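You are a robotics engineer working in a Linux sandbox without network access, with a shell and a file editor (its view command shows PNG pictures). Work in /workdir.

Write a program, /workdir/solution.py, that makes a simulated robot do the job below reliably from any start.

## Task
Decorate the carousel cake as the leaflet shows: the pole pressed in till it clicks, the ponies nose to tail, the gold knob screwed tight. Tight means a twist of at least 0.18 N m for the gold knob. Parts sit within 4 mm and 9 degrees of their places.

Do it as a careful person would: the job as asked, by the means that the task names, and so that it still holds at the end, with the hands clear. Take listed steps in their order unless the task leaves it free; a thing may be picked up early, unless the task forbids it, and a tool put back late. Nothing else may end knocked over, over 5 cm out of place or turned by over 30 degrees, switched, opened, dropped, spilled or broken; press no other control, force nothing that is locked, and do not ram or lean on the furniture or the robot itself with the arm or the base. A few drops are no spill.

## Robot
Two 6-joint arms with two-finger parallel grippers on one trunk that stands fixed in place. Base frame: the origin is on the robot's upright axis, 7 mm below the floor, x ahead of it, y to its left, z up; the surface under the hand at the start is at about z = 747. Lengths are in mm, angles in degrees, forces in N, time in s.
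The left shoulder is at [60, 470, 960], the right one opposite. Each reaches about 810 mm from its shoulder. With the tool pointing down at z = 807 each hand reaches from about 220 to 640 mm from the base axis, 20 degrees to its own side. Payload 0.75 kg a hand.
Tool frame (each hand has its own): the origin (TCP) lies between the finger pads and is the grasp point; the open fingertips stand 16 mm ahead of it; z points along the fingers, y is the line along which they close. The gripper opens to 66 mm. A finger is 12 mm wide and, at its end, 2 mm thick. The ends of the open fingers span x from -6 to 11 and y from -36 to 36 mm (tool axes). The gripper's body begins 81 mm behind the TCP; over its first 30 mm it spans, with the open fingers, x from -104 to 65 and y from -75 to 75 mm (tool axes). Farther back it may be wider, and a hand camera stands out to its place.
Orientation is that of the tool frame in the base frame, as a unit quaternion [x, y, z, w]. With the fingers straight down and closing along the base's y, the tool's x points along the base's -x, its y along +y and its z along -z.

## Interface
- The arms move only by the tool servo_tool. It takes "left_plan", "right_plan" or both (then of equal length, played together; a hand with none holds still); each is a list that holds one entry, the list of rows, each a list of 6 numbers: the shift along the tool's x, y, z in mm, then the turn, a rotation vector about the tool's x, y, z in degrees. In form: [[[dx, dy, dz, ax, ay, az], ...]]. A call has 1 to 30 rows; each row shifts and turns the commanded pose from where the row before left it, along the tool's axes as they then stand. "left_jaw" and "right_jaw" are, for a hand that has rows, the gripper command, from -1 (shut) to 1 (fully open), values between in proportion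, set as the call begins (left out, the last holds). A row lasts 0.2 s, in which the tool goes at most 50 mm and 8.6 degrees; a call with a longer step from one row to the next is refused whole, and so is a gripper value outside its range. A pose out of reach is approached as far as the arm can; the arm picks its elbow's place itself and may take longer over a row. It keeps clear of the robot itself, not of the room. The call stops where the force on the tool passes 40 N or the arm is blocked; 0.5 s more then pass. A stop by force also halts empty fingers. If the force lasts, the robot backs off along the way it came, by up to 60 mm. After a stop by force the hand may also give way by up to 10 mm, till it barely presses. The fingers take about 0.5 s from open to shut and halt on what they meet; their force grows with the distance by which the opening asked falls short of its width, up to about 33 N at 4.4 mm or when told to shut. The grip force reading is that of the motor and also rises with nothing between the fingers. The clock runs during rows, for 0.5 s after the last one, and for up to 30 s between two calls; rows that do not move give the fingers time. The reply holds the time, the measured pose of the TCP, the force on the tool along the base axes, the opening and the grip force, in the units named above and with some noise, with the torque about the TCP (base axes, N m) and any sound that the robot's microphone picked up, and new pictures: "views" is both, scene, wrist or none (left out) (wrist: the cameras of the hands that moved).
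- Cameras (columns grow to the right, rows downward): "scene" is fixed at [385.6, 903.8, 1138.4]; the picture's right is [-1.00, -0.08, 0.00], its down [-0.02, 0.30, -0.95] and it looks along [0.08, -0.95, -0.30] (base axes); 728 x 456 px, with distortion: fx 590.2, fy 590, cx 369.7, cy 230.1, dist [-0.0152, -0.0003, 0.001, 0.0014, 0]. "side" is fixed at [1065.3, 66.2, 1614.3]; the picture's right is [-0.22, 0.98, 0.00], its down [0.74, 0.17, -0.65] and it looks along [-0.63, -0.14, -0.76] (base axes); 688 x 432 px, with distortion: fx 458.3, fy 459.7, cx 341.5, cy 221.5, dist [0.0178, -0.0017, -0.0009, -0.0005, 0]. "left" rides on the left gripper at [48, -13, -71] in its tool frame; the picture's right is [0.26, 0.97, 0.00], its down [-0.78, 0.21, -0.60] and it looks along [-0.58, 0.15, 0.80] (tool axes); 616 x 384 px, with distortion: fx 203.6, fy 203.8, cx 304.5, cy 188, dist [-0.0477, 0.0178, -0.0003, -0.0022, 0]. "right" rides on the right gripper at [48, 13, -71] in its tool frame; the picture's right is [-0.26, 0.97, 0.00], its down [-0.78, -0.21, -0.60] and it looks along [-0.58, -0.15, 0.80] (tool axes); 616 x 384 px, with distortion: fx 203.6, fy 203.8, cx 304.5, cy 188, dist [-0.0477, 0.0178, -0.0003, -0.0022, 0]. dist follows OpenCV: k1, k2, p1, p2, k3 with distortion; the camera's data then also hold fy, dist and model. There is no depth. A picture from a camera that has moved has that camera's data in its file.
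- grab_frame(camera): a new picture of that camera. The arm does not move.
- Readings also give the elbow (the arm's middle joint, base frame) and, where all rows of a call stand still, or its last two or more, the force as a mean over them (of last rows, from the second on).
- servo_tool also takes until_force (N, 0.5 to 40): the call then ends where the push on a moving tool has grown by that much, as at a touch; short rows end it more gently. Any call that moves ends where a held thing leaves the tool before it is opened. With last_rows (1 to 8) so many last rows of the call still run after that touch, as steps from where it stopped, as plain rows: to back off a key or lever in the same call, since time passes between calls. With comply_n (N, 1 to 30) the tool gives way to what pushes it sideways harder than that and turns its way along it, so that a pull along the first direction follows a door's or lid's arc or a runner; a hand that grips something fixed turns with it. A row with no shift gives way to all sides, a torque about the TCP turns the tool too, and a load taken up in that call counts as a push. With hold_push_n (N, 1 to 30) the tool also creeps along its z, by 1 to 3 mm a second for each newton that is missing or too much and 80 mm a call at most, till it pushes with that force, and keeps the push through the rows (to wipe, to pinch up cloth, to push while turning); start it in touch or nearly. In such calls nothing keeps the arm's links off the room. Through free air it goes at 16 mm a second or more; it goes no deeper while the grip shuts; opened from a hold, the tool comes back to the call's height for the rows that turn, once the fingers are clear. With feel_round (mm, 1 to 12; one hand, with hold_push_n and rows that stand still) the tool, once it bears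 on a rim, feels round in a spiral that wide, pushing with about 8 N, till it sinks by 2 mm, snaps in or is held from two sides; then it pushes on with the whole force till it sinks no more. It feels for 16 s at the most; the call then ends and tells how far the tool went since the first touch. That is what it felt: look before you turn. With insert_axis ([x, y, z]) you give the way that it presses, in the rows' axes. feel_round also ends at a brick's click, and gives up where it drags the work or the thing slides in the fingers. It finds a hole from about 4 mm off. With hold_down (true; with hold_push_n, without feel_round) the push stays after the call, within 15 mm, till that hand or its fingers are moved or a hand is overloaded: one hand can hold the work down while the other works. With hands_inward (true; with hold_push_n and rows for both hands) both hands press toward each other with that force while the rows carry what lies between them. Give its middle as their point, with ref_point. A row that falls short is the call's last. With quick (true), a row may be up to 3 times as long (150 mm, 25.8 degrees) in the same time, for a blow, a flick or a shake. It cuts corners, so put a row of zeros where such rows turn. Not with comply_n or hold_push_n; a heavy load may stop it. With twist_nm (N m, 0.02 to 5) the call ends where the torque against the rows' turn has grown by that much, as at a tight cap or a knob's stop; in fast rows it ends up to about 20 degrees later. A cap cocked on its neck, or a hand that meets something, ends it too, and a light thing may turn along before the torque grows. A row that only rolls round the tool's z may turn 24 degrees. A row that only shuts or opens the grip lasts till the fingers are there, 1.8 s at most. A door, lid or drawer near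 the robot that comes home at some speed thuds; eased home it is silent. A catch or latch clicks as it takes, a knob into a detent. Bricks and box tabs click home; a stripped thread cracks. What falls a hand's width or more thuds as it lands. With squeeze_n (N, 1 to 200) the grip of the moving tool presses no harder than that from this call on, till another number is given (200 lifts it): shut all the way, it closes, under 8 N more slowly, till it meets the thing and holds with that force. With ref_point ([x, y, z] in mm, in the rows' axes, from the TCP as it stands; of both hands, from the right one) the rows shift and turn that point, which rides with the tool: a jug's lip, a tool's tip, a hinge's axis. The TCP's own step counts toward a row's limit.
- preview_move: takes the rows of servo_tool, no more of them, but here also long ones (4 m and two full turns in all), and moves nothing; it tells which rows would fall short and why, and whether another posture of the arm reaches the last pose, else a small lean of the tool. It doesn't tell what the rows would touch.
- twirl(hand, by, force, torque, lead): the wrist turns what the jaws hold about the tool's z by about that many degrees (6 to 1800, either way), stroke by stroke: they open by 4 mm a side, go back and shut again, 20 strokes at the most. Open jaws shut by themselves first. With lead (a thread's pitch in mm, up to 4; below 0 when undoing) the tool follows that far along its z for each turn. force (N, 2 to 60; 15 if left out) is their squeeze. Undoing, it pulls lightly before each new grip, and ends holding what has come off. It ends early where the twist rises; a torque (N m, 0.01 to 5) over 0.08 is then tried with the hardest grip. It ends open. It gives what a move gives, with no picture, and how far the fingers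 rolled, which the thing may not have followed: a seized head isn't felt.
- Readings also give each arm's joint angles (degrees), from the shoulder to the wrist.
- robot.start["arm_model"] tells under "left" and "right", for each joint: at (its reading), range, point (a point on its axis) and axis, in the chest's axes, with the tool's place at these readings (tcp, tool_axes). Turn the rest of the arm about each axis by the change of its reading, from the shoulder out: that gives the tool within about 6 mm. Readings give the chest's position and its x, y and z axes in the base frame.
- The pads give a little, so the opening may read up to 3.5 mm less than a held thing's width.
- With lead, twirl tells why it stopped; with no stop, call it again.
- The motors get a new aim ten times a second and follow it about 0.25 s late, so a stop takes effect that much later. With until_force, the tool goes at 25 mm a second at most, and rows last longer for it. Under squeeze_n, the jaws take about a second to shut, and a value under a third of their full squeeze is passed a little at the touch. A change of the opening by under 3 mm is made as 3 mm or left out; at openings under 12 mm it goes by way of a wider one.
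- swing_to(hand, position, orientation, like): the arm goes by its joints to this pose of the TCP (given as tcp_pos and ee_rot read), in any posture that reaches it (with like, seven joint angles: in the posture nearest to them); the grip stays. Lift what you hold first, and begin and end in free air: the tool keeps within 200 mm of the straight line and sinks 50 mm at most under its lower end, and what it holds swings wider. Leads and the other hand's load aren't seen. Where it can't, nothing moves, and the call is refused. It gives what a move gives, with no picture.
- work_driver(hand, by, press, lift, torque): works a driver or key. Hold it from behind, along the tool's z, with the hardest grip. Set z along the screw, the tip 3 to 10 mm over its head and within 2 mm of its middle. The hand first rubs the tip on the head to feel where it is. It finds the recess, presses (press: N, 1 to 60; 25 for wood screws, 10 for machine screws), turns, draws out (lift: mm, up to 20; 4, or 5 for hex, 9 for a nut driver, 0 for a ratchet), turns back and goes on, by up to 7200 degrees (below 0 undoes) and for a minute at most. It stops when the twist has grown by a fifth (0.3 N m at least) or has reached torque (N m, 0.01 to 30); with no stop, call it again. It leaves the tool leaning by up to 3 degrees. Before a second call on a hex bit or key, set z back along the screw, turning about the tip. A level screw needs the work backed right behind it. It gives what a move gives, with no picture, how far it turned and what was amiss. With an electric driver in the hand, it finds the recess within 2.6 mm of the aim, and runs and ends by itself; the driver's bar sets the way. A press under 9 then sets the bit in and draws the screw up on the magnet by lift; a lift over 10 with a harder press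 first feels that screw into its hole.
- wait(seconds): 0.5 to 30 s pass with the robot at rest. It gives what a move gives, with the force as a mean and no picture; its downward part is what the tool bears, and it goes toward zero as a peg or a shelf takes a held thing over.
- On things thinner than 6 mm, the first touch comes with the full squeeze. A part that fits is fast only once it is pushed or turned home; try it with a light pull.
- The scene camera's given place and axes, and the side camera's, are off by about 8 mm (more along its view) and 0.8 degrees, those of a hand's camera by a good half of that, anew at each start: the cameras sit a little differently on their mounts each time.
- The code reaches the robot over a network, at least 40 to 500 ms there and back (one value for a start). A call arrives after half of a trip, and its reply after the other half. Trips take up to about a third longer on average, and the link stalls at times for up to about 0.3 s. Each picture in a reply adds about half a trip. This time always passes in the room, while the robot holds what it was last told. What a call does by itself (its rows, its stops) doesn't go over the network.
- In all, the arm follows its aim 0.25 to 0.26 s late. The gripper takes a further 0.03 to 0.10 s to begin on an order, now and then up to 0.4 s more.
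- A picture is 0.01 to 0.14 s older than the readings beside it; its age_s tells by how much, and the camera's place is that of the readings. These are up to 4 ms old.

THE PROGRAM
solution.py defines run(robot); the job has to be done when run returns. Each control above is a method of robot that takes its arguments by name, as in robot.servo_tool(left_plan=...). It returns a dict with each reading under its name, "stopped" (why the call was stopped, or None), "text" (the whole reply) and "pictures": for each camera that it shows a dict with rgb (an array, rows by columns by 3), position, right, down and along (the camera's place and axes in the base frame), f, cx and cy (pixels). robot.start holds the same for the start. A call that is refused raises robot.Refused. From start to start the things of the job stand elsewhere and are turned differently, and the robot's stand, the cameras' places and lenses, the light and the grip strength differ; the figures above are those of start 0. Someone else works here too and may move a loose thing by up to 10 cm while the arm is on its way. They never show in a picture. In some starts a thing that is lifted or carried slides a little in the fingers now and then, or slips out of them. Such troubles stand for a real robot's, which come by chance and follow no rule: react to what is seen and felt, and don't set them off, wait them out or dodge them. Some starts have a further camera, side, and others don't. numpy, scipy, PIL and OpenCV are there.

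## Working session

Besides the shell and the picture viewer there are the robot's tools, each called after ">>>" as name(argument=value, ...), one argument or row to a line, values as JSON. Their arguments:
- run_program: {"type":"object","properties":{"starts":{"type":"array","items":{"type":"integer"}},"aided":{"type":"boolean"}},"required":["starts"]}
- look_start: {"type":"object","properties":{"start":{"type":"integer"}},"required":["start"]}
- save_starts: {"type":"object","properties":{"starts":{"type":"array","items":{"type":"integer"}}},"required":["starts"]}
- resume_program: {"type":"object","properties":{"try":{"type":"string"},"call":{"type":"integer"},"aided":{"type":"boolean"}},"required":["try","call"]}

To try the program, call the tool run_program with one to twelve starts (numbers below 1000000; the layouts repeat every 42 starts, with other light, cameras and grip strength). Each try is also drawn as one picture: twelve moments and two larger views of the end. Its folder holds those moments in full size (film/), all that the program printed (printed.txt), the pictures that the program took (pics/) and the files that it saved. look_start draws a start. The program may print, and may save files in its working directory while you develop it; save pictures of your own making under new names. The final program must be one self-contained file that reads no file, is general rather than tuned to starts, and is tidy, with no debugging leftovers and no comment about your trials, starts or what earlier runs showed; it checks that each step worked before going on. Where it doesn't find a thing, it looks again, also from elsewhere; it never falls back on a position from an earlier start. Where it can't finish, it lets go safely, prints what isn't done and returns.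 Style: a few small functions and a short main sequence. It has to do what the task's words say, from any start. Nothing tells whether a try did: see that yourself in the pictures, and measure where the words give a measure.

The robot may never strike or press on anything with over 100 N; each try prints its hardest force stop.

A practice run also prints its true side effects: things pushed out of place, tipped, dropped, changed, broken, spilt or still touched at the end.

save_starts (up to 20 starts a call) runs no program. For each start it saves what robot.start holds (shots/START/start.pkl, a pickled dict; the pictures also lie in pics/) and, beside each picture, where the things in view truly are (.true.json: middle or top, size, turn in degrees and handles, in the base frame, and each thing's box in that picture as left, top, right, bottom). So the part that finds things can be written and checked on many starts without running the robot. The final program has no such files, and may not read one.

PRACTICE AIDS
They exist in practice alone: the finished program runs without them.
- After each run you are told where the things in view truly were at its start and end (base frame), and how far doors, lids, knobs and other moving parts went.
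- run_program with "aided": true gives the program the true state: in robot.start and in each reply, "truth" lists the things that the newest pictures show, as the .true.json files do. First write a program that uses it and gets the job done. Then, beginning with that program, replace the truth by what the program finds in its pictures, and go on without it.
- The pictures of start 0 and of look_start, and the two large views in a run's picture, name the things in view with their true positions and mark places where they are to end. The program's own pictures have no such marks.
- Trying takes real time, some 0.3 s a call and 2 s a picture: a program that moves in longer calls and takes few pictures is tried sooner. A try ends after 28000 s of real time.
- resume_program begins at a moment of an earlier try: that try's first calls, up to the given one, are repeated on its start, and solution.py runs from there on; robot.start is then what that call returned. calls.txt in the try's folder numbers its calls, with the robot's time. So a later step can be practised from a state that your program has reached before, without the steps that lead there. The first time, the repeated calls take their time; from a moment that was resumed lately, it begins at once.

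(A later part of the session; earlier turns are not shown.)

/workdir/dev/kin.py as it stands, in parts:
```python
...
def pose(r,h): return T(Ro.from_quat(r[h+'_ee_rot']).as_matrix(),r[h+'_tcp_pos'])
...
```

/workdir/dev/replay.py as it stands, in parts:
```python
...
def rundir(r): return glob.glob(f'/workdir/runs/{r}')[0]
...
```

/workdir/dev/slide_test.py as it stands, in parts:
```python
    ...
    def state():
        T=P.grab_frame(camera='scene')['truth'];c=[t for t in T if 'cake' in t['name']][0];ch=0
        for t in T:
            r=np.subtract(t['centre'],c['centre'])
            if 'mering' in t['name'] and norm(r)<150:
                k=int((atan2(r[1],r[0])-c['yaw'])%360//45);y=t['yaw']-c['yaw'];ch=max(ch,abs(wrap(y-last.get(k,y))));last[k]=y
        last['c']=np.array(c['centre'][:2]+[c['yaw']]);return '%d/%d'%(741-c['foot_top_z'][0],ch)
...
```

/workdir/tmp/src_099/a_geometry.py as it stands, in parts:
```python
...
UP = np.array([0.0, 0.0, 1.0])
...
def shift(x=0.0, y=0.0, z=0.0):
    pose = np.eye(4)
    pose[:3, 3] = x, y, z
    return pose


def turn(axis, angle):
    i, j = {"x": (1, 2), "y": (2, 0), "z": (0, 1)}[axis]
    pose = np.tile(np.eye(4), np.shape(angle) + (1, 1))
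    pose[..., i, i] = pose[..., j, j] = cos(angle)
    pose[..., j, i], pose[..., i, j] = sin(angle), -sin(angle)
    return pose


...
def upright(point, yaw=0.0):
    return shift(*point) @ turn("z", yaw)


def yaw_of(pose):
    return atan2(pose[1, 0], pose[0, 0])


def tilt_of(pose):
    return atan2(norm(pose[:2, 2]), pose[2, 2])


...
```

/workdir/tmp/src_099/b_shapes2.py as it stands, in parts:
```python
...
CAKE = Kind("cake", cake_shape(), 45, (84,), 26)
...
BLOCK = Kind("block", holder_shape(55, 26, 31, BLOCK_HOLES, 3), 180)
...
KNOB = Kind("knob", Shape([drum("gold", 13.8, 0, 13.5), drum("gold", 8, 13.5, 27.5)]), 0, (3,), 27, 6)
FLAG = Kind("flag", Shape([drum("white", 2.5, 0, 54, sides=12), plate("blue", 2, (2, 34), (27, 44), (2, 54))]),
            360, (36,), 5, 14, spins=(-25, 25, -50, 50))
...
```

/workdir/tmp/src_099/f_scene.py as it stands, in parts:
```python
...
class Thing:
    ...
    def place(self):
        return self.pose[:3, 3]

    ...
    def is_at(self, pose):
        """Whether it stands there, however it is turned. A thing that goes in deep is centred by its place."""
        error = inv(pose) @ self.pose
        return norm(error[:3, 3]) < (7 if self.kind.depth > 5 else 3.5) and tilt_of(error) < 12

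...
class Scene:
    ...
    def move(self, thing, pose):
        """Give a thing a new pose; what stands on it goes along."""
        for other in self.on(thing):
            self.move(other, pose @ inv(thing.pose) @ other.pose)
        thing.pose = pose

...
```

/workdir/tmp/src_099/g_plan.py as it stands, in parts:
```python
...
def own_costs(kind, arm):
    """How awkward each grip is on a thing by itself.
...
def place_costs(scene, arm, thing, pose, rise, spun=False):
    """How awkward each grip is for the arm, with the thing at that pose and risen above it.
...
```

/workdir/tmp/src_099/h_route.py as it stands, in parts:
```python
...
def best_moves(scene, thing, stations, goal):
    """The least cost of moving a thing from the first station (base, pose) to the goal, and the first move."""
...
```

```bash
cd /workdir && for d in runs/*; do n=${d##*start}; m=$((n%42)); if [ $m = 25 -o $m = 36 ]; then echo $d $m $(ls $d | grep -c state_) $(tail -1 $d/printed.txt | cut -c1-100); fi; done; cat src/f_scene.py
```

```text
runs/042_start25 25 10 Stopped: the cake is not where it should be. Not done: set meringues, set pole, set deck, set barrel
runs/045_start25 25 27 The cake is decorated.
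runs/081_start36 36 0 Stopped: no hand can bring the flag to its place. Not done: set flag, fill rings
runs/083_start36 36 5 flag [745.29 334.83 745.38] -43.24437076504302 [(-37.0, 4)]
runs/084_start78 36 36 The cake is decorated.
runs/087_start445 25 33 The cake is decorated.
runs/088_start456 36 37 The cake is decorated.
runs/091_start445 25 8 5/0.2:STOP w20 c12 T0.00>-0.22; 5/0.26:STOP w19 c10 T0.01>-0.09; 5/0.32:STOP w7 c3 T0.00>-0.21; 5/0.
runs/091_start456 36 8 5/0.2:STOP w17 c7 T-0.03>-0.16; 5/0.26:STOP w24 c13 T0.05>-0.31; 5/0.32:STOP w10 c6 T0.05>-0.19; 5/0
runs/094_start445 25 14 8.2: c18 o25.7 drift 2 undo 0.34:STOP w-5 c-1
runs/094_start456 36 14 8.2: c21 o25.5 drift 3 undo 0.34:no w-39 c-10
runs/097_start445 25 14
runs/097_start456 36 15 Looking again: the white pony does not go into its place.
runs/099_start529 25 0 Stopped: no hand can bring the flag to its place. Not done: set flag, fill rings
runs/099_start540 36 0 Stopped: no hand can bring the flag to its place. Not done: set flag, fill rings


# ---------------------------------------------------------------- finding the things

GRID = 4.0
CLEARLY_SEEN, FAINTLY_SEEN = 0.58, 0.3
REDNESS = np.array([0, 1, -1])
WORK_AREA = (170, -820), (960, 680)


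@dataclass(eq=False)
class Thing:
    kind: Kind
    pose: np.ndarray
    base: "Thing" = None    # what it stands in or on
    height: float = 0.0     # at which its foot rests there
    lost: bool = False
    done: bool = False

    @property
    def place(self):
        return self.pose[:3, 3]

    @property
    def lies(self):
        return tilt_of(self.pose) > 20

    def is_at(self, pose):
        """Whether it stands there, however it is turned. A thing that goes in deep is centred by its place."""
        error = inv(pose) @ self.pose
        return norm(error[:3, 3]) < (7 if self.kind.depth > 5 else 3.5) and tilt_of(error) < 12

    def turn_to(self, pose):
        """The least turn after which it looks as it would at that pose."""
        return wrap(yaw_of(inv(self.pose) @ pose), self.kind.period or 1)

    def pose_like(self, pose):
        """Of the poses at which it looks as it does now, the one nearest to that pose."""
        return self.pose @ turn("z", yaw_of(inv(self.pose) @ pose) - self.turn_to(pose))


class Mosaic:
    """The views laid together from above: how much each spot at a height over the table has a colour."""

    def __init__(self, views, known, table, low, high):
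        self.masks, self.layers = {view: view.uncovered(known) for view in views}, {}
        self.grid = np.dstack(np.meshgrid(*map(np.arange, low, high, (GRID, GRID)), table, indexing="ij"))

    def layer(self, height, colour):
        if (height, colour) not in self.layers:
            total, count = 0.0, 0.7
            for view, mask in self.masks.items():
                pixels = view.project(self.grid + height * UP).astype(np.float32)
                tones = view.tones(pixels)
                weight = cv2.remap(mask, pixels, None, cv2.INTER_NEAREST) * (1 - likeness(tones, COLOUR["hand"]))
                total, count = total + weight * likeness(tones, colour) ** 2, count + weight
            self.layers[height, colour] = total / count
        return self.layers[height, colour]

    def match(self, shape, pose):
        """For each spot, how much more the shape's colours show within its outline than round it."""
        points, colours = shape.top_view(pose, GRID)
        met, rise = np.isfinite(points[..., 2]), 8 * (1 + shape.radius // 100)
        distance, nearest = ndimage.distance_transform_edt(~met, return_indices=True)
        heights, colours = np.round(points[..., 2][tuple(nearest)] / rise) * rise, colours[tuple(nearest)]
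        marks, halo = met & (colours != COLOUR["unknown"]), ~met & (distance < 3.5)
        kernel = (marks / marks.sum() - halo / halo.sum()).astype(np.float32)
        return sum(cv2.filter2D(self.layer(height, colour), -1, kernel * (heights == height) * (colours == colour))
                   for height, colour in set(zip(heights[marks], colours[marks])))

    def candidates(self, shape, postures, count):
        """The likeliest poses of the shape."""
        scores = np.array([self.match(shape, pose) for pose in postures])
        best = scores.max(0)
        for _ in range(count):
            i, j = np.unravel_index(best.argmax(), best.shape)
            yield shift(*self.grid[i, j]) @ postures[scores[:, i, j].argmax()]
            best[norm(self.grid - self.grid[i, j], axis=-1) < 20] = 0

    def table_spots(self):
        """Points on the table top, well inside its edges."""
        patches = ndimage.label(ndimage.binary_opening(self.layer(0, COLOUR["table"]) > 0.4, iterations=2))[0]
        cells = np.argwhere(patches.T == np.bincount(patches[patches > 0]).argmax())
        top = cv2.fillConvexPoly(np.zeros(patches.shape, np.uint8), cv2.convexHull(cells.astype(np.int32)), 1)
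        return self.grid[::3, ::3][ndimage.binary_erosion(top, iterations=8)[::3, ::3]]


def postures(kind):
    """The ways in which a thing may stand on the table, and those in which it may lie there.

    The barrel's ends are alike: the one that lies nearer to the robot counts as its top.
    """
    standing = [] if kind in HOLES else [np.eye(4)]
    rolls = (90, -90)[:1 + bool(kind.period)] if kind.grips and not kind.wide else ()
    lying = [shift(z=kind.shape.size[1] / 2) @ turn("x", roll) for roll in rolls]
    step = min(30, 900 / kind.shape.radius) + 3
    return ([turn("z", yaw) @ pose for pose in standing for yaw in np.arange(0, kind.period or 1, step)],
            [turn("z", yaw) @ pose for pose in lying for yaw in np.arange(180 * (kind is BARREL), 360, step / 2)])


class Scene:
    """Where the arms, the table and the things on it are."""

    def __init__(self, arms):
        self.arms, self.ground, self.table, self.spots = arms, Thing(PLINTH, np.eye(4)), 742.0, None
        self.things = [self.ground] + [Thing(kind, np.eye(4), lost=True) for kind in KIT]

    def __getitem__(self, kind):
        return next(thing for thing in self.things if thing.kind is kind)

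    def on(self, base):
        return [thing for thing in self.things if thing.base is base]

    def bodies(self, *but):
        return [(thing.kind.shape, thing.pose) for thing in self.things if not thing.lost and thing not in but]

    def other(self, arm):
        return self.arms[arm is self.arms[0]]

    def cloud(self, *but):
        return np.concatenate([apply(pose, shape.cloud) for shape, pose in self.bodies(*but)])

    def look(self, arm):
        view, other = arm.snap(), self.other(arm)
        view.blockers += other.bodies(other.joints, other.opening)
        if arm.held:
            self.move(arm.held, arm.tool @ arm.grip)
        return view

    def locate(self, thing, views, spread, frame=None):
        """Correct a thing's pose from the views, if need be by a wider search. False if they do not show it."""
        start, others, needed = thing.pose, self.bodies(thing), FAINTLY_SEEN
        for spin, scale in [(spin, 1) for spin in (0, *thing.kind.spins)] + [(0, 2.5)]:
            if scale == 1 or needed < CLEARLY_SEEN + 0.1:
                pose, seen = fit_shape(thing.kind.shape, start @ turn("z", spin), np.multiply(spread, scale), views,
                                       others, self.table, frame)
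                if seen > needed:
                    self.move(thing, pose)
                    needed = seen + 0.1
        return needed > FAINTLY_SEEN

    def rises(self, thing, guesses, stray, views):
        """For each guess at how far a thing is above its pose: how well it is seen near there, and how far above."""
        spread, others = [1.5, 1.5, stray, 1.2, 1.2, 4 * bool(thing.kind.period)], self.bodies(thing)
        for guess in guesses:
            pose, seen = fit_shape(thing.kind.shape, shift(z=guess) @ thing.pose, spread, views, others, self.table)
            yield seen, (pose - thing.pose)[2, 3]

    def move(self, thing, pose):
        """Give a thing a new pose; what stands on it goes along."""
        for other in self.on(thing):
            self.move(other, pose @ inv(thing.pose) @ other.pose)
        thing.pose = pose

    def put(self, thing, base, seat):
        """Note that a thing is at this pose in the frame of its base."""
        self.move(thing, base.pose @ seat)
        thing.base, thing.height, thing.lost = base, base.height + seat[2, 3], False

    def vacant(self, thing, pose):
        middle = apply(pose, thing.kind.shape.middle)
        return all(norm(apply(other, shape.middle) - middle) > 12 for shape, other in self.bodies(thing))

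    def best_fit(self, thing, poses, spread, views):
        """The best of the fits that begin at these poses; None unless the views bear it out."""
        fits = [fit_shape(thing.kind.shape, pose, spread, views, self.bodies(thing), self.table)
                for pose in poses if self.vacant(thing, pose)]
        fits = [(pose, seen) for pose, seen in fits
                if seen > CLEARLY_SEEN and self.vacant(thing, pose) and right_tint(thing.kind, pose, views)]
        return max(fits, key=lambda fit: fit[1])[0] if fits else None

    def try_poses(self, thing, base, poses, spread, views):
        pose = self.best_fit(thing, poses, spread, views) if thing.lost else None
        if pose is not None:
            self.put(thing, base, inv(base.pose) @ pose)


def right_tint(kind, pose, views):
    """False for a pony at whose pose the views show sugar of the other colour."""
    if kind not in PONIES:
        return True
    points = apply(pose, [[(-11, 0, 41), (8, 0, 38), (11, 0, 49), (15, 0, 55)]])
    tones = np.concatenate([view.tones(view.project(points))[view.shows(view.project(points))] for view in views])
    pink = np.average(tones @ REDNESS, weights=likeness(tones, COLOUR["sugar"]) ** 2) > 0.12
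    return pink == (kind is PINK_PONY)


def search_holes(scene, thing, views):
    spread = [1.5, 1.5, 1, 2.5, 2.5, 20 * bool(thing.kind.period)]
    for kind, holes in HOLES[thing.kind].items():
        for hole in holes:
            poses = [scene[kind].pose @ upright(hole, yaw + 30) for yaw in np.arange(0, thing.kind.period or 1, 60)]
            scene.try_poses(thing, scene[kind], poses, spread, views)


def search_table(scene, thing, views):
    kind, mosaic = thing.kind, Mosaic(views, scene.bodies(), scene.table, *WORK_AREA)
    spreads = [5, 5, 8 if kind is CAKE else 1.5, 0, 0, 5 * bool(kind.period)], [5, 5, 1.5, 3, 3, 5]
    for poses, spread in zip(postures(kind), spreads):
        if thing.lost and poses:
            scene.try_poses(thing, scene.ground, mosaic.candidates(kind.shape, poses, 6), spread, views)


def presence(scene, meringue, places, views):
    """For each place on the board, the share of the sights of it that show the meringue's colour."""
    colours = [meringue.kind.shape.colours[0], COLOUR["board"], COLOUR["ring"], COLOUR["table"]]
    points, votes, count = places[:, None] + circle(4, 10, 5), 1, 2
    for view in views:
        pixels, behind = view.project(points), trace(view, scene.bodies(meringue), points.reshape(-1, 3), scene.table)[1]
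        clear = view.shows(pixels) & np.isin(behind, colours[1:]).reshape(len(places), -1)
        nearest = np.argmin([colour_misfit(view.tones(pixels), colour) for colour in colours], axis=0)
        votes, count = votes + (clear & (nearest == 0)).sum(1), count + clear.sum(1)
    return votes / count


def search_board(scene, meringue, views):
    cake, seats = scene[CAKE], np.concatenate([circle(radius, BOARD, 180) for radius in range(110, 140, 4)])
    seats = seats[KDTree(scene.cloud(cake)).query(apply(cake.pose, seats))[0] > 14]
    shares = presence(scene, meringue, apply(cake.pose, seats), views)
    if shares.max() > 0.7:
        near = norm(seats - seats[shares.argmax()], axis=1) < 20
        scene.put(meringue, cake, shift(*np.average(seats, axis=0, weights=near * shares ** 4)))


def search_cake(scene, views):
    """Find the cake, keeping its rings' numbers, and take the table's height from it."""
    cake, before = scene[CAKE], scene[CAKE].pose
    search_table(scene, cake, views)
    if not cake.lost:
        scene.move(cake, cake.pose_like(before))
        scene.table = cake.place[2]
        scene.spots = Mosaic(views, [], scene.table, *WORK_AREA).table_spots()


def see_if_toppled(scene, thing, views):
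    """A squat thing looks much the same lying as standing: take it to lie if that fits the views clearly better."""
    shape, others = thing.kind.shape, scene.bodies(thing)
    standing = fit_shape(shape, thing.pose, [1.5, 1.5, 0.7, 0, 0, 0], views, others, scene.table)[1]
    if standing < 0.8:
        fits = [fit_shape(shape, thing.pose @ lying @ shift(*-shape.middle), [3, 3, 1.5, 3, 3, 10], views, others,
                          scene.table) for lying in postures(thing.kind)[1][::3]]
        pose, seen = max(fits, key=lambda fit: fit[1])
        if seen > max(standing, CLEARLY_SEEN) + 0.1:
            scene.put(thing, scene.ground, pose)


def search(scene, views):
    """Look in the views for the things that are lost. Gives those that still are."""
    if scene[CAKE].lost:
        search_cake(scene, views)
    for thing in scene.things:
        if thing.lost and thing.base not in (None, scene.ground) and thing.kind not in MERINGUES:
            scene.try_poses(thing, thing.base, [thing.pose @ turn("z", spin) for spin in (0, *thing.kind.spins)],
                            [1.5, 1.5, 1, 1.2, 1.2, 4 * bool(thing.kind.period)], views)
        if thing.lost and thing.kind in HOLES:
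            search_holes(scene, thing, views)
        if thing.lost and thing.kind in MERINGUES and not scene[CAKE].lost:
            search_board(scene, thing, views)
        if thing.lost and thing.kind is not CAKE:
            search_table(scene, thing, views)
    for thing in scene.on(scene.ground):
        if thing.kind in (KNOB, *MERINGUES) and not thing.lost and not thing.lies:
            see_if_toppled(scene, thing, views)
    return [thing for thing in scene.things if thing.lost]


def saddle_misfit(scene, pose, views):
    """With the deck at this pose, how badly the red saddles of the ponies set on it agree with the views."""
    scene.move(scene[DECK], pose)
    bodies = scene.bodies(*[pony for pony in scene.on(scene[DECK]) if not pony.done])
    region, misfit = np.mgrid[-9:9:3, -9:10:3, 39:50:5].reshape(3, -1).T, 0
    points = np.array([apply(pose @ seat, region) for seat in PONY_SEATS])
    for view in views:
        pixels, colours = view.project(points), trace(view, bodies, points.reshape(-1, 3), scene.table)[1]
        seen, expected = (np.sqrt((red & view.shows(pixels)).sum(1) + 1) for red in
                          (view.tones(pixels) @ REDNESS > 0.4, colours.reshape(6, -1) == COLOUR["red"]))
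        misfit += (np.where(seen < expected, 1, 0.08) * (seen - expected) ** 2).sum()   # other things are red too
    return misfit


def follow_deck(scene, views):
    """See by the ponies on it whether the deck has spun on by whole sockets."""
    start = scene[DECK].pose
    spin = min(range(-180, 180, 60),
               key=lambda angle: saddle_misfit(scene, start @ turn("z", angle), views) + np.sqrt(abs(angle) / 2))
    scene.move(scene[DECK], start @ turn("z", spin))


def clear_of_deck(scene, pony, views):
    """Whether the views show the deck with its sockets below the foot of the lifted pony."""
    seen, rise = max(scene.rises(scene[DECK], (0, 18, 28), 4, views))
    return seen > CLEARLY_SEEN and (pony.place - scene[DECK].place)[2] - rise > 17
```

```bash
cd /workdir && sed -n 100,135p src/b_shapes2.py; grep -n "flag" runs/088_start456/log.txt | tail -40 | cut -c1-200; grep -n "flag" runs/087_start445/log.txt | tail -30| cut -c1-200; grep -n "flag" runs/084_start78/log.txt | tail -30| cut -c1-200; grep -n "STATE" runs/088_start456/log.txt | tail; grep -n "STATE" runs/087_start445/log.txt | tail -5; grep -n "def joint_margin" -A12 src/a_geometry.py; grep -n "JOINT_LOW" src/a_geometry.py
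```

```text
BOARD = 12.0
RINGS = circle(122.4, BOARD, 8, phase=22.5)
SOCKETS = circle(54, 4, 6)
PONY_SEATS = [upright(socket, 60 * number + 90) for number, socket in enumerate(SOCKETS)]
RACK_HOLES = [(x, y, 4) for x in (-28, 28) for y in (78, 0, -78)]
BLOCK_HOLES = circle(28, 4, 2)

PLINTH = Kind("robot's plinth", Shape([box("hand", 110, 190, -600, 600, z, z + 9) for z in (790, 808, 826)], spacing=10))
CAKE = Kind("cake", cake_shape(), 45, (84,), 26)
LEAFLET = Kind("leaflet", Shape([plate("white", 422, (0, 0), (154, 267), (157, 265), (4, 0))], spacing=6), 360)
RACK = Kind("rack", holder_shape(48, 108.5, 19, RACK_HOLES, 3), 180)
BLOCK = Kind("block", holder_shape(55, 26, 31, BLOCK_HOLES, 3), 180)
PINK_MERINGUE = Kind("pink meringue", meringue_shape("pink"), 0, (5.5,), 24, 3, 5)
YELLOW_MERINGUE = Kind("yellow meringue", meringue_shape("yellow"), 0, (5.5,), 24, 3, 5)
POLE = Kind("pole", Shape([drum("white", 5, 0, 170), drum("white", 12, 22, 34)]), 0, (37,), 10, 22)
DECK = Kind("deck", deck_shape(), 60, (6.5,), 24, 136, spins=(-15, 15, 30))
BARREL = Kind("barrel", Shape([drum("white", 15, 0, 72), drum("hole", 5.5, -0.05, 72.05)]
                              + [drum("gold", 15.1, z - 1.3, z + 1.3) for z in (6.5, 36, 65.5)]), 0, (50, 36), 30, 120)
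PINK_PONY = Kind("pink pony", pony_shape(), 360, (64,), 5, 13)
WHITE_PONY = Kind("white pony", pony_shape(), 360, (64,), 5, 13)
CANOPY = Kind("canopy", canopy_shape(), 45, (24,), 24, 48, spins=(-15, 15))
KNOB = Kind("knob", Shape([drum("gold", 13.8, 0, 13.5), drum("gold", 8, 13.5, 27.5)]), 0, (3,), 27, 6)
FLAG = Kind("flag", Shape([drum("white", 2.5, 0, 54, sides=12), plate("blue", 2, (2, 34), (27, 44), (2, 54))]),
            360, (36,), 5, 14, spins=(-25, 25, -50, 50))

KIT = ([CAKE, LEAFLET, DECK, CANOPY, RACK, BLOCK, BARREL, KNOB, POLE, FLAG]
       + [PINK_PONY, WHITE_PONY] * 3 + [PINK_MERINGUE, YELLOW_MERINGUE] * 4)
PONIES, MERINGUES = (PINK_PONY, WHITE_PONY), (PINK_MERINGUE, YELLOW_MERINGUE)
HOLES = {POLE: {BLOCK: BLOCK_HOLES + 5 * UP}, FLAG: {BLOCK: BLOCK_HOLES},
         **dict.fromkeys(PONIES, {RACK: RACK_HOLES, DECK: SOCKETS})}
10:[44] FOUND flag [0.12 0.12] none
11:[44] FOUND flag [0.89 0.87] [744.34 338.22 751.01] tilt 2.6 yaw -95.4
73:[126]   locate flag 20 seen 0.90  d [-0.15 -0.04  0.35] dtilt 0.3 at [744.2  338.21 751.36] tilt 2.9 yaw -96.6
226:[347]   locate flag 20 seen 0.90  d [-0.19  0.27  0.6 ] dtilt 0.2 at [743.94 338.53 751.62] tilt 3.0 yaw -97.1
267:[412]   locate flag 20 seen 0.94  d [-0.23 -0.22  0.41] dtilt 0.4 at [743.74 338.2  751.42] tilt 3.3 yaw -96.9
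367:[567]   locate flag 20 seen 0.91  d [-0.05  0.31  0.44] dtilt 0.3 at [743.72 338.5  751.45] tilt 3.6 yaw -96.8
644:[915]   locate flag 20 seen 0.91  d [0.17 0.03 0.21] dtilt 0.4 at [742.43 338.8  751.22] tilt 4.0 yaw -98.8
940:[1221]   locate flag 1 seen 0.93  d [-0.71  0.61 -0.14] dtilt 0.6 at [741.72 339.41 750.87] tilt 3.7 yaw -101.1
945:[1232]   locate flag 1 seen 0.91  d [ 0.21  0.36 -0.08] dtilt 0.1 at [741.93 339.77 750.93] tilt 3.6 yaw -40.9
946:[1232] PLAN flag 2 cost 4.9 left lean 56 h 43 from [742. 340. 751.] to knob [495. -11. 986.] turn -51
947:[1234]   locate flag 1 seen 0.91  d [0.12 0.04 0.06] dtilt 0.2 at [742.05 339.81 751.07] tilt 3.5 yaw -41.2
953:[1249]   locate flag 1 seen 0.82  d [ 0.2  -1.69  0.95] dtilt 1.4 at [ 495.73  -10.87 1011.47] tilt 0.7 yaw -91.9
962:[1258]   locate flag 1 seen 0.69  d [-0.33  0.31 -0.  ] dtilt 0.6 at [494.25  -8.78 987.98] tilt 0.6 yaw -92.3
965:[1261]   locate flag 1 seen 0.83  d [-0.28  0.04  0.47] dtilt 2.4 at [494.43 -11.07 986.55] tilt 1.7 yaw -92.1
966:[1261]   moved flag [ 0.34 -0.84  0.97  1.74  0.03  0.24]
967:[1261] DONE flag [-0.03 -0.28  0.45  2.43  0.06  0.23]
980:[1302]   locate flag 20 seen 0.89  d [-0.07 -0.11 -0.01] dtilt 5.6 at [494.41 -10.76 986.06] tilt 5.5 yaw -94.4
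10:[44] FOUND flag [0.19 0.12] none
11:[44] FOUND flag [0.96 0.95] [605.34 391.33 738.05] tilt 3.5 yaw -102.3
71:[128]   locate flag 20 seen 0.97  d [-0.37  0.17  0.22] dtilt 0.2 at [604.74 391.49 738.28] tilt 3.7 yaw -100.6
246:[365]   locate flag 20 seen 0.98  d [0.   0.24 0.39] dtilt 0.2 at [604.95 391.84 738.44] tilt 3.8 yaw -100.5
339:[511]   locate flag 20 seen 0.96  d [ 0.15 -0.14  0.17] dtilt 0.2 at [605.26 391.4  738.23] tilt 3.7 yaw -101.5
612:[859]   locate flag 20 seen 0.94  d [-0.45  0.13  0.04] dtilt 0.5 at [604.15 391.88 738.09] tilt 4.2 yaw -101.0
896:[1176] PLAN flag 2 cost 4.5 left lean 28 h 43 from [604. 392. 738.] to knob [421.   6. 972.] turn 3
897:[1178]   locate flag 1 seen 0.84  d [ 2.2   0.79 -0.01] dtilt 2.8 at [606.34 392.67 738.05] tilt 2.6 yaw -104.7
903:[1192]   locate flag 1 seen 0.89  d [-0.84  3.5  -0.42] dtilt 2.5 at [421.75  10.43 993.02] tilt 2.9 yaw -97.2
913:[1205]   locate flag 1 seen 0.86  d [-0.13  0.25  0.  ] dtilt 0.2 at [421.62   8.78 976.08] tilt 0.5 yaw -97.6
916:[1208]   locate flag 1 seen 0.88  d [0.01 0.   0.01] dtilt 0.9 at [421.27   8.48 972.59] tilt 1.4 yaw -98.5
917:[1208]   moved flag [-2.11 -0.26  0.66  1.13 -0.78 -0.58]
918:[1208] DONE flag [-0.01  0.01 -0.37  0.93  0.15 -0.59]
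931:[1249]   locate flag 20 seen 0.95  d [ 0.45 -1.39  0.05] dtilt 5.2 at [420.76   5.06 972.63] tilt 5.2 yaw -99.8
10:[44] FOUND flag [0.24 0.06] none
11:[44] FOUND flag [0.91 0.88] [746.9  337.95 749.37] tilt 1.6 yaw -97.3
72:[132]   locate flag 20 seen 0.93  d [ 0.2  -0.12  0.08] dtilt 0.3 at [747.39 337.76 749.45] tilt 1.8 yaw -99.0
237:[362]   locate flag 20 seen 0.88  d [0.23 0.37 0.01] dtilt 0.2 at [747.65 338.18 749.39] tilt 2.0 yaw -101.2
339:[512]   locate flag 20 seen 0.94  d [ 0.19 -0.05  0.04] dtilt 0.1 at [747.74 338.18 749.41] tilt 2.1 yaw -102.3
652:[917]   locate flag 20 seen 0.93  d [-0.13 -0.16  0.09] dtilt 0.1 at [747.27 338.12 749.46] tilt 2.0 yaw -101.3
678:[973]   locate flag 20 seen 0.93  d [-0.04  0.03  0.19] dtilt 0.2 at [747.16 338.08 749.57] tilt 2.0 yaw -101.1
965:[1267]   locate flag 1 seen 0.95  d [ 0.69 -0.4   0.96] dtilt 0.7 at [747.85 337.67 750.34] tilt 2.5 yaw -104.0
970:[1274]   locate flag 1 seen 0.89  d [ 0.32  0.11 -0.01] dtilt 0.0 at [748.16 337.79 749.36] tilt 2.5 yaw -46.8
971:[1274] PLAN flag 2 cost 6.2 left lean 63 h 43 from [748. 338. 749.] to knob [501. -20. 985.] turn -47
972:[1276]   locate flag 1 seen 0.90  d [ 1.06 -1.14  1.1 ] dtilt 0.4 at [749.22 336.65 750.47] tilt 2.5 yaw -48.0
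978:[1288]   locate flag 1 seen 0.91  d [0.44 0.24 0.04] dtilt 0.3 at [ 501.99  -18.05 1007.29] tilt 1.0 yaw -93.5
988:[1299]   locate flag 1 seen 0.83  d [-0.05  0.29 -0.01] dtilt 0.2 at [501.1  -20.22 985.8 ] tilt 1.6 yaw -94.1
991:[1302]   locate flag 1 seen 0.84  d [ 0.13  0.11 -0.06] dtilt 2.0 at [501.43 -18.32 984.58] tilt 3.3 yaw -97.0
992:[1302]   moved flag [-1.82  0.36 -0.5   2.6  -2.1  -2.71]
993:[1302] DONE flag [-0.15  0.11 -0.62  1.94  0.27 -2.75]
1006:[1343]   locate flag 20 seen 0.86  d [-1.21 -0.55  0.9 ] dtilt 6.9 at [500.3  -19.98 985.54] tilt 5.6 yaw -93.1
608:[845] STATE saved 1986s
633:[873] STATE saved 2033s
651:[915] STATE saved 2097s
665:[930] STATE saved 2120s
685:[955] STATE saved 2164s
701:[979] STATE saved 2197s
915:[1180] STATE saved 2849s
939:[1218] STATE saved 2906s
968:[1261] STATE saved 2959s
987:[1302] STATE saved 3013s
672:[935] STATE saved 2286s
871:[1144] STATE saved 2986s
895:[1176] STATE saved 3034s
919:[1208] STATE saved 3085s
938:[1249] STATE saved 3139s
124:def joint_margin(joints):
125-    return np.nan_to_num(np.minimum(joints - JOINT_LOW, JOINT_HIGH - joints).min(-1), nan=-99)
126-
127-
128-def within_reach(tool, reach):
129-    """The pose, drawn level toward the shoulder as far as the wrist needs to lie within that distance."""
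130-    wrist = tool[:3, 3] - HAND * tool[:3, 2]
131-    excess = norm(wrist[:2]) - np.sqrt(max(reach ** 2 - wrist[2] ** 2, 0))
132-    return shift(*-max(excess, 0) * unit(wrist[:2])) @ tool
22:JOINT_LOW = np.array([-120, -60, 26, -150, 12, -166])
125:    return np.nan_to_num(np.minimum(joints - JOINT_LOW, JOINT_HIGH - joints).min(-1), nan=-99)
```

```bash
cd /workdir && cat tmp/seq.py; ls runs/099_start540/pics | tail -8; ls runs/099_start529/pics | tail -8
```

```text
import sys,glob,cv2,numpy as np
I=[]
for a in sys.argv[1:]:
    run,lo,hi=a.split(':')
    P=sorted(glob.glob(f'/workdir/runs/{run}/pics/*.png'),key=lambda f:int(f.split('/')[-1].split('_')[0]))
    for f in P:
        if int(lo)<=int(f.split('/')[-1].split('_')[0])<=int(hi):
            im=cv2.resize(cv2.imread(f)[::-1,::-1],(444,276),interpolation=cv2.INTER_AREA);cv2.putText(im,run[-3:]+' '+f.split('/')[-1][:-4],(5,16),0,.55,(0,255,255),2);I.append(im)
while len(I)%4: I.append(0*I[0])
cv2.imwrite('/workdir/tmp/a.png',np.vstack([np.hstack(I[i:i+4]) for i in range(0,len(I),4)]))
985_right.json
985_right.png
988_left.json
988_left.png
994_left.json
994_left.png
998_left.json
998_left.png
987_right.json
987_right.png
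989_right.json
989_right.png
996_right.json
996_right.png
998_right.json
998_right.png
```

```bash
cd /workdir && cat > tmp/flagrep.py <<'EOF'
from dev.replay import *
import time
def mk(cake,cyaw,flag,fyaw,run='088_start456',n=1218):
    S=state(rundir(run),n)
    c=S[CAKE];S.move(c,upright([*cake,c.place[2]],cyaw))
    f=S[FLAG];b=S[BLOCK];S.move(b,shift(flag[0]-f.place[0],flag[1]-f.place[1])@b.pose)
    f.pose=upright(f.place,fyaw)@turn('y',3.5)
    S[KNOB].pose=upright(S[KNOB].place,cyaw)
    return S
seat=upright(13.5*UP,-90)
def plan(S):
    f=S[FLAG];k=S[KNOB]
    st=[(f.base,f.pose)]*(not f.is_at(k.pose@seat))+[(k,k.pose@seat)]
    c,(a,g,b,p)=best_moves(S,f,st,len(st)-1)
    return c,a,g,b,p
if __name__=='__main__':
  for name,cake,cy,flag in (('540',(490,-28),-5,(745,333)),('529',(468,13),-17,(662,435))):
    for fy in (-180,-170,-158,-144,-130,-100,-70,-40,-20,0):
        t=time.time();S=mk(cake,cy,flag,fy);c,a,g,b,p=plan(S)
        f=S[FLAG]
        pc=[(own_costs(FLAG,x)+place_costs(S,x,f,f.pose,25)).min() for x in S.arms]
        print(name,fy,'cost %.1f'%c,a.name,'lean %.0f'%(180-tilt_of(g)),b.kind.name,'yaw %.0f'%yaw_of(p),'pick',np.round(pc,1),'%.0fs'%(time.time()-t),flush=True)
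EOF
python tmp/flagrep.py; nproc
```

```text
540 -180 cost 142.2 left lean 42 knob yaw 145 pick [1.3 inf] 0s
540 -170 cost 138.5 left lean 49 knob yaw 145 pick [1.6 inf] 0s
540 -158 cost 120.5 left lean 49 knob yaw 153 pick [2.4 inf] 0s
540 -144 cost 121.4 left lean 49 knob yaw 153 pick [9.6 inf] 0s
540 -130 cost inf left lean 21 block yaw -130 pick [inf inf] 0s
540 -100 cost inf left lean 21 block yaw -100 pick [inf inf] 0s
540 -70 cost 17.2 left lean 56 knob yaw -95 pick [14.6  inf] 0s
540 -40 cost 5.3 left lean 63 knob yaw -95 pick [2.4 inf] 0s
540 -20 cost 6.4 left lean 49 knob yaw -80 pick [1.5 inf] 0s
540 0 cost 6.1 left lean 56 knob yaw -95 pick [1.5 inf] 0s
529 -180 cost 114.8 left lean 49 knob yaw 140 pick [0.3 inf] 0s
529 -170 cost 118.1 left lean 63 knob yaw 50 pick [0.3 inf] 0s
529 -158 cost 114.8 left lean 49 knob yaw 140 pick [0.3 inf] 1s
529 -144 cost 112.5 left lean 49 knob yaw 140 pick [0.3 inf] 1s
529 -130 cost 112.1 left lean 49 knob yaw 140 pick [0.6 inf] 0s
529 -100 cost 16.2 left lean 35 knob yaw -107 pick [8.3 inf] 0s
529 -70 cost 5.0 left lean 56 knob yaw -107 pick [1.4 inf] 0s
529 -40 cost 3.7 left lean 56 knob yaw -107 pick [0.4 inf] 1s
529 -20 cost 4.5 left lean 63 knob yaw -107 pick [0.4 inf] 1s
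529 0 cost 5.7 left lean 35 knob yaw -77 pick [0.3 inf] 1s
2
```

```bash
cd /workdir && tail -45 runs/099_start529/calls.txt | grep -n grab; tail -1 runs/099_start529/calls.txt; N=$(tail -1 runs/099_start529/calls.txt | cut -d' ' -f1); python tmp/seq.py 099_start540:1215:1260 099_start529:$((N-40)):$N
```

```text
35:1285 2147.8 s grab_frame
44:1294 2156.4 s grab_frame
1295 2160.8 s servo_tool
```

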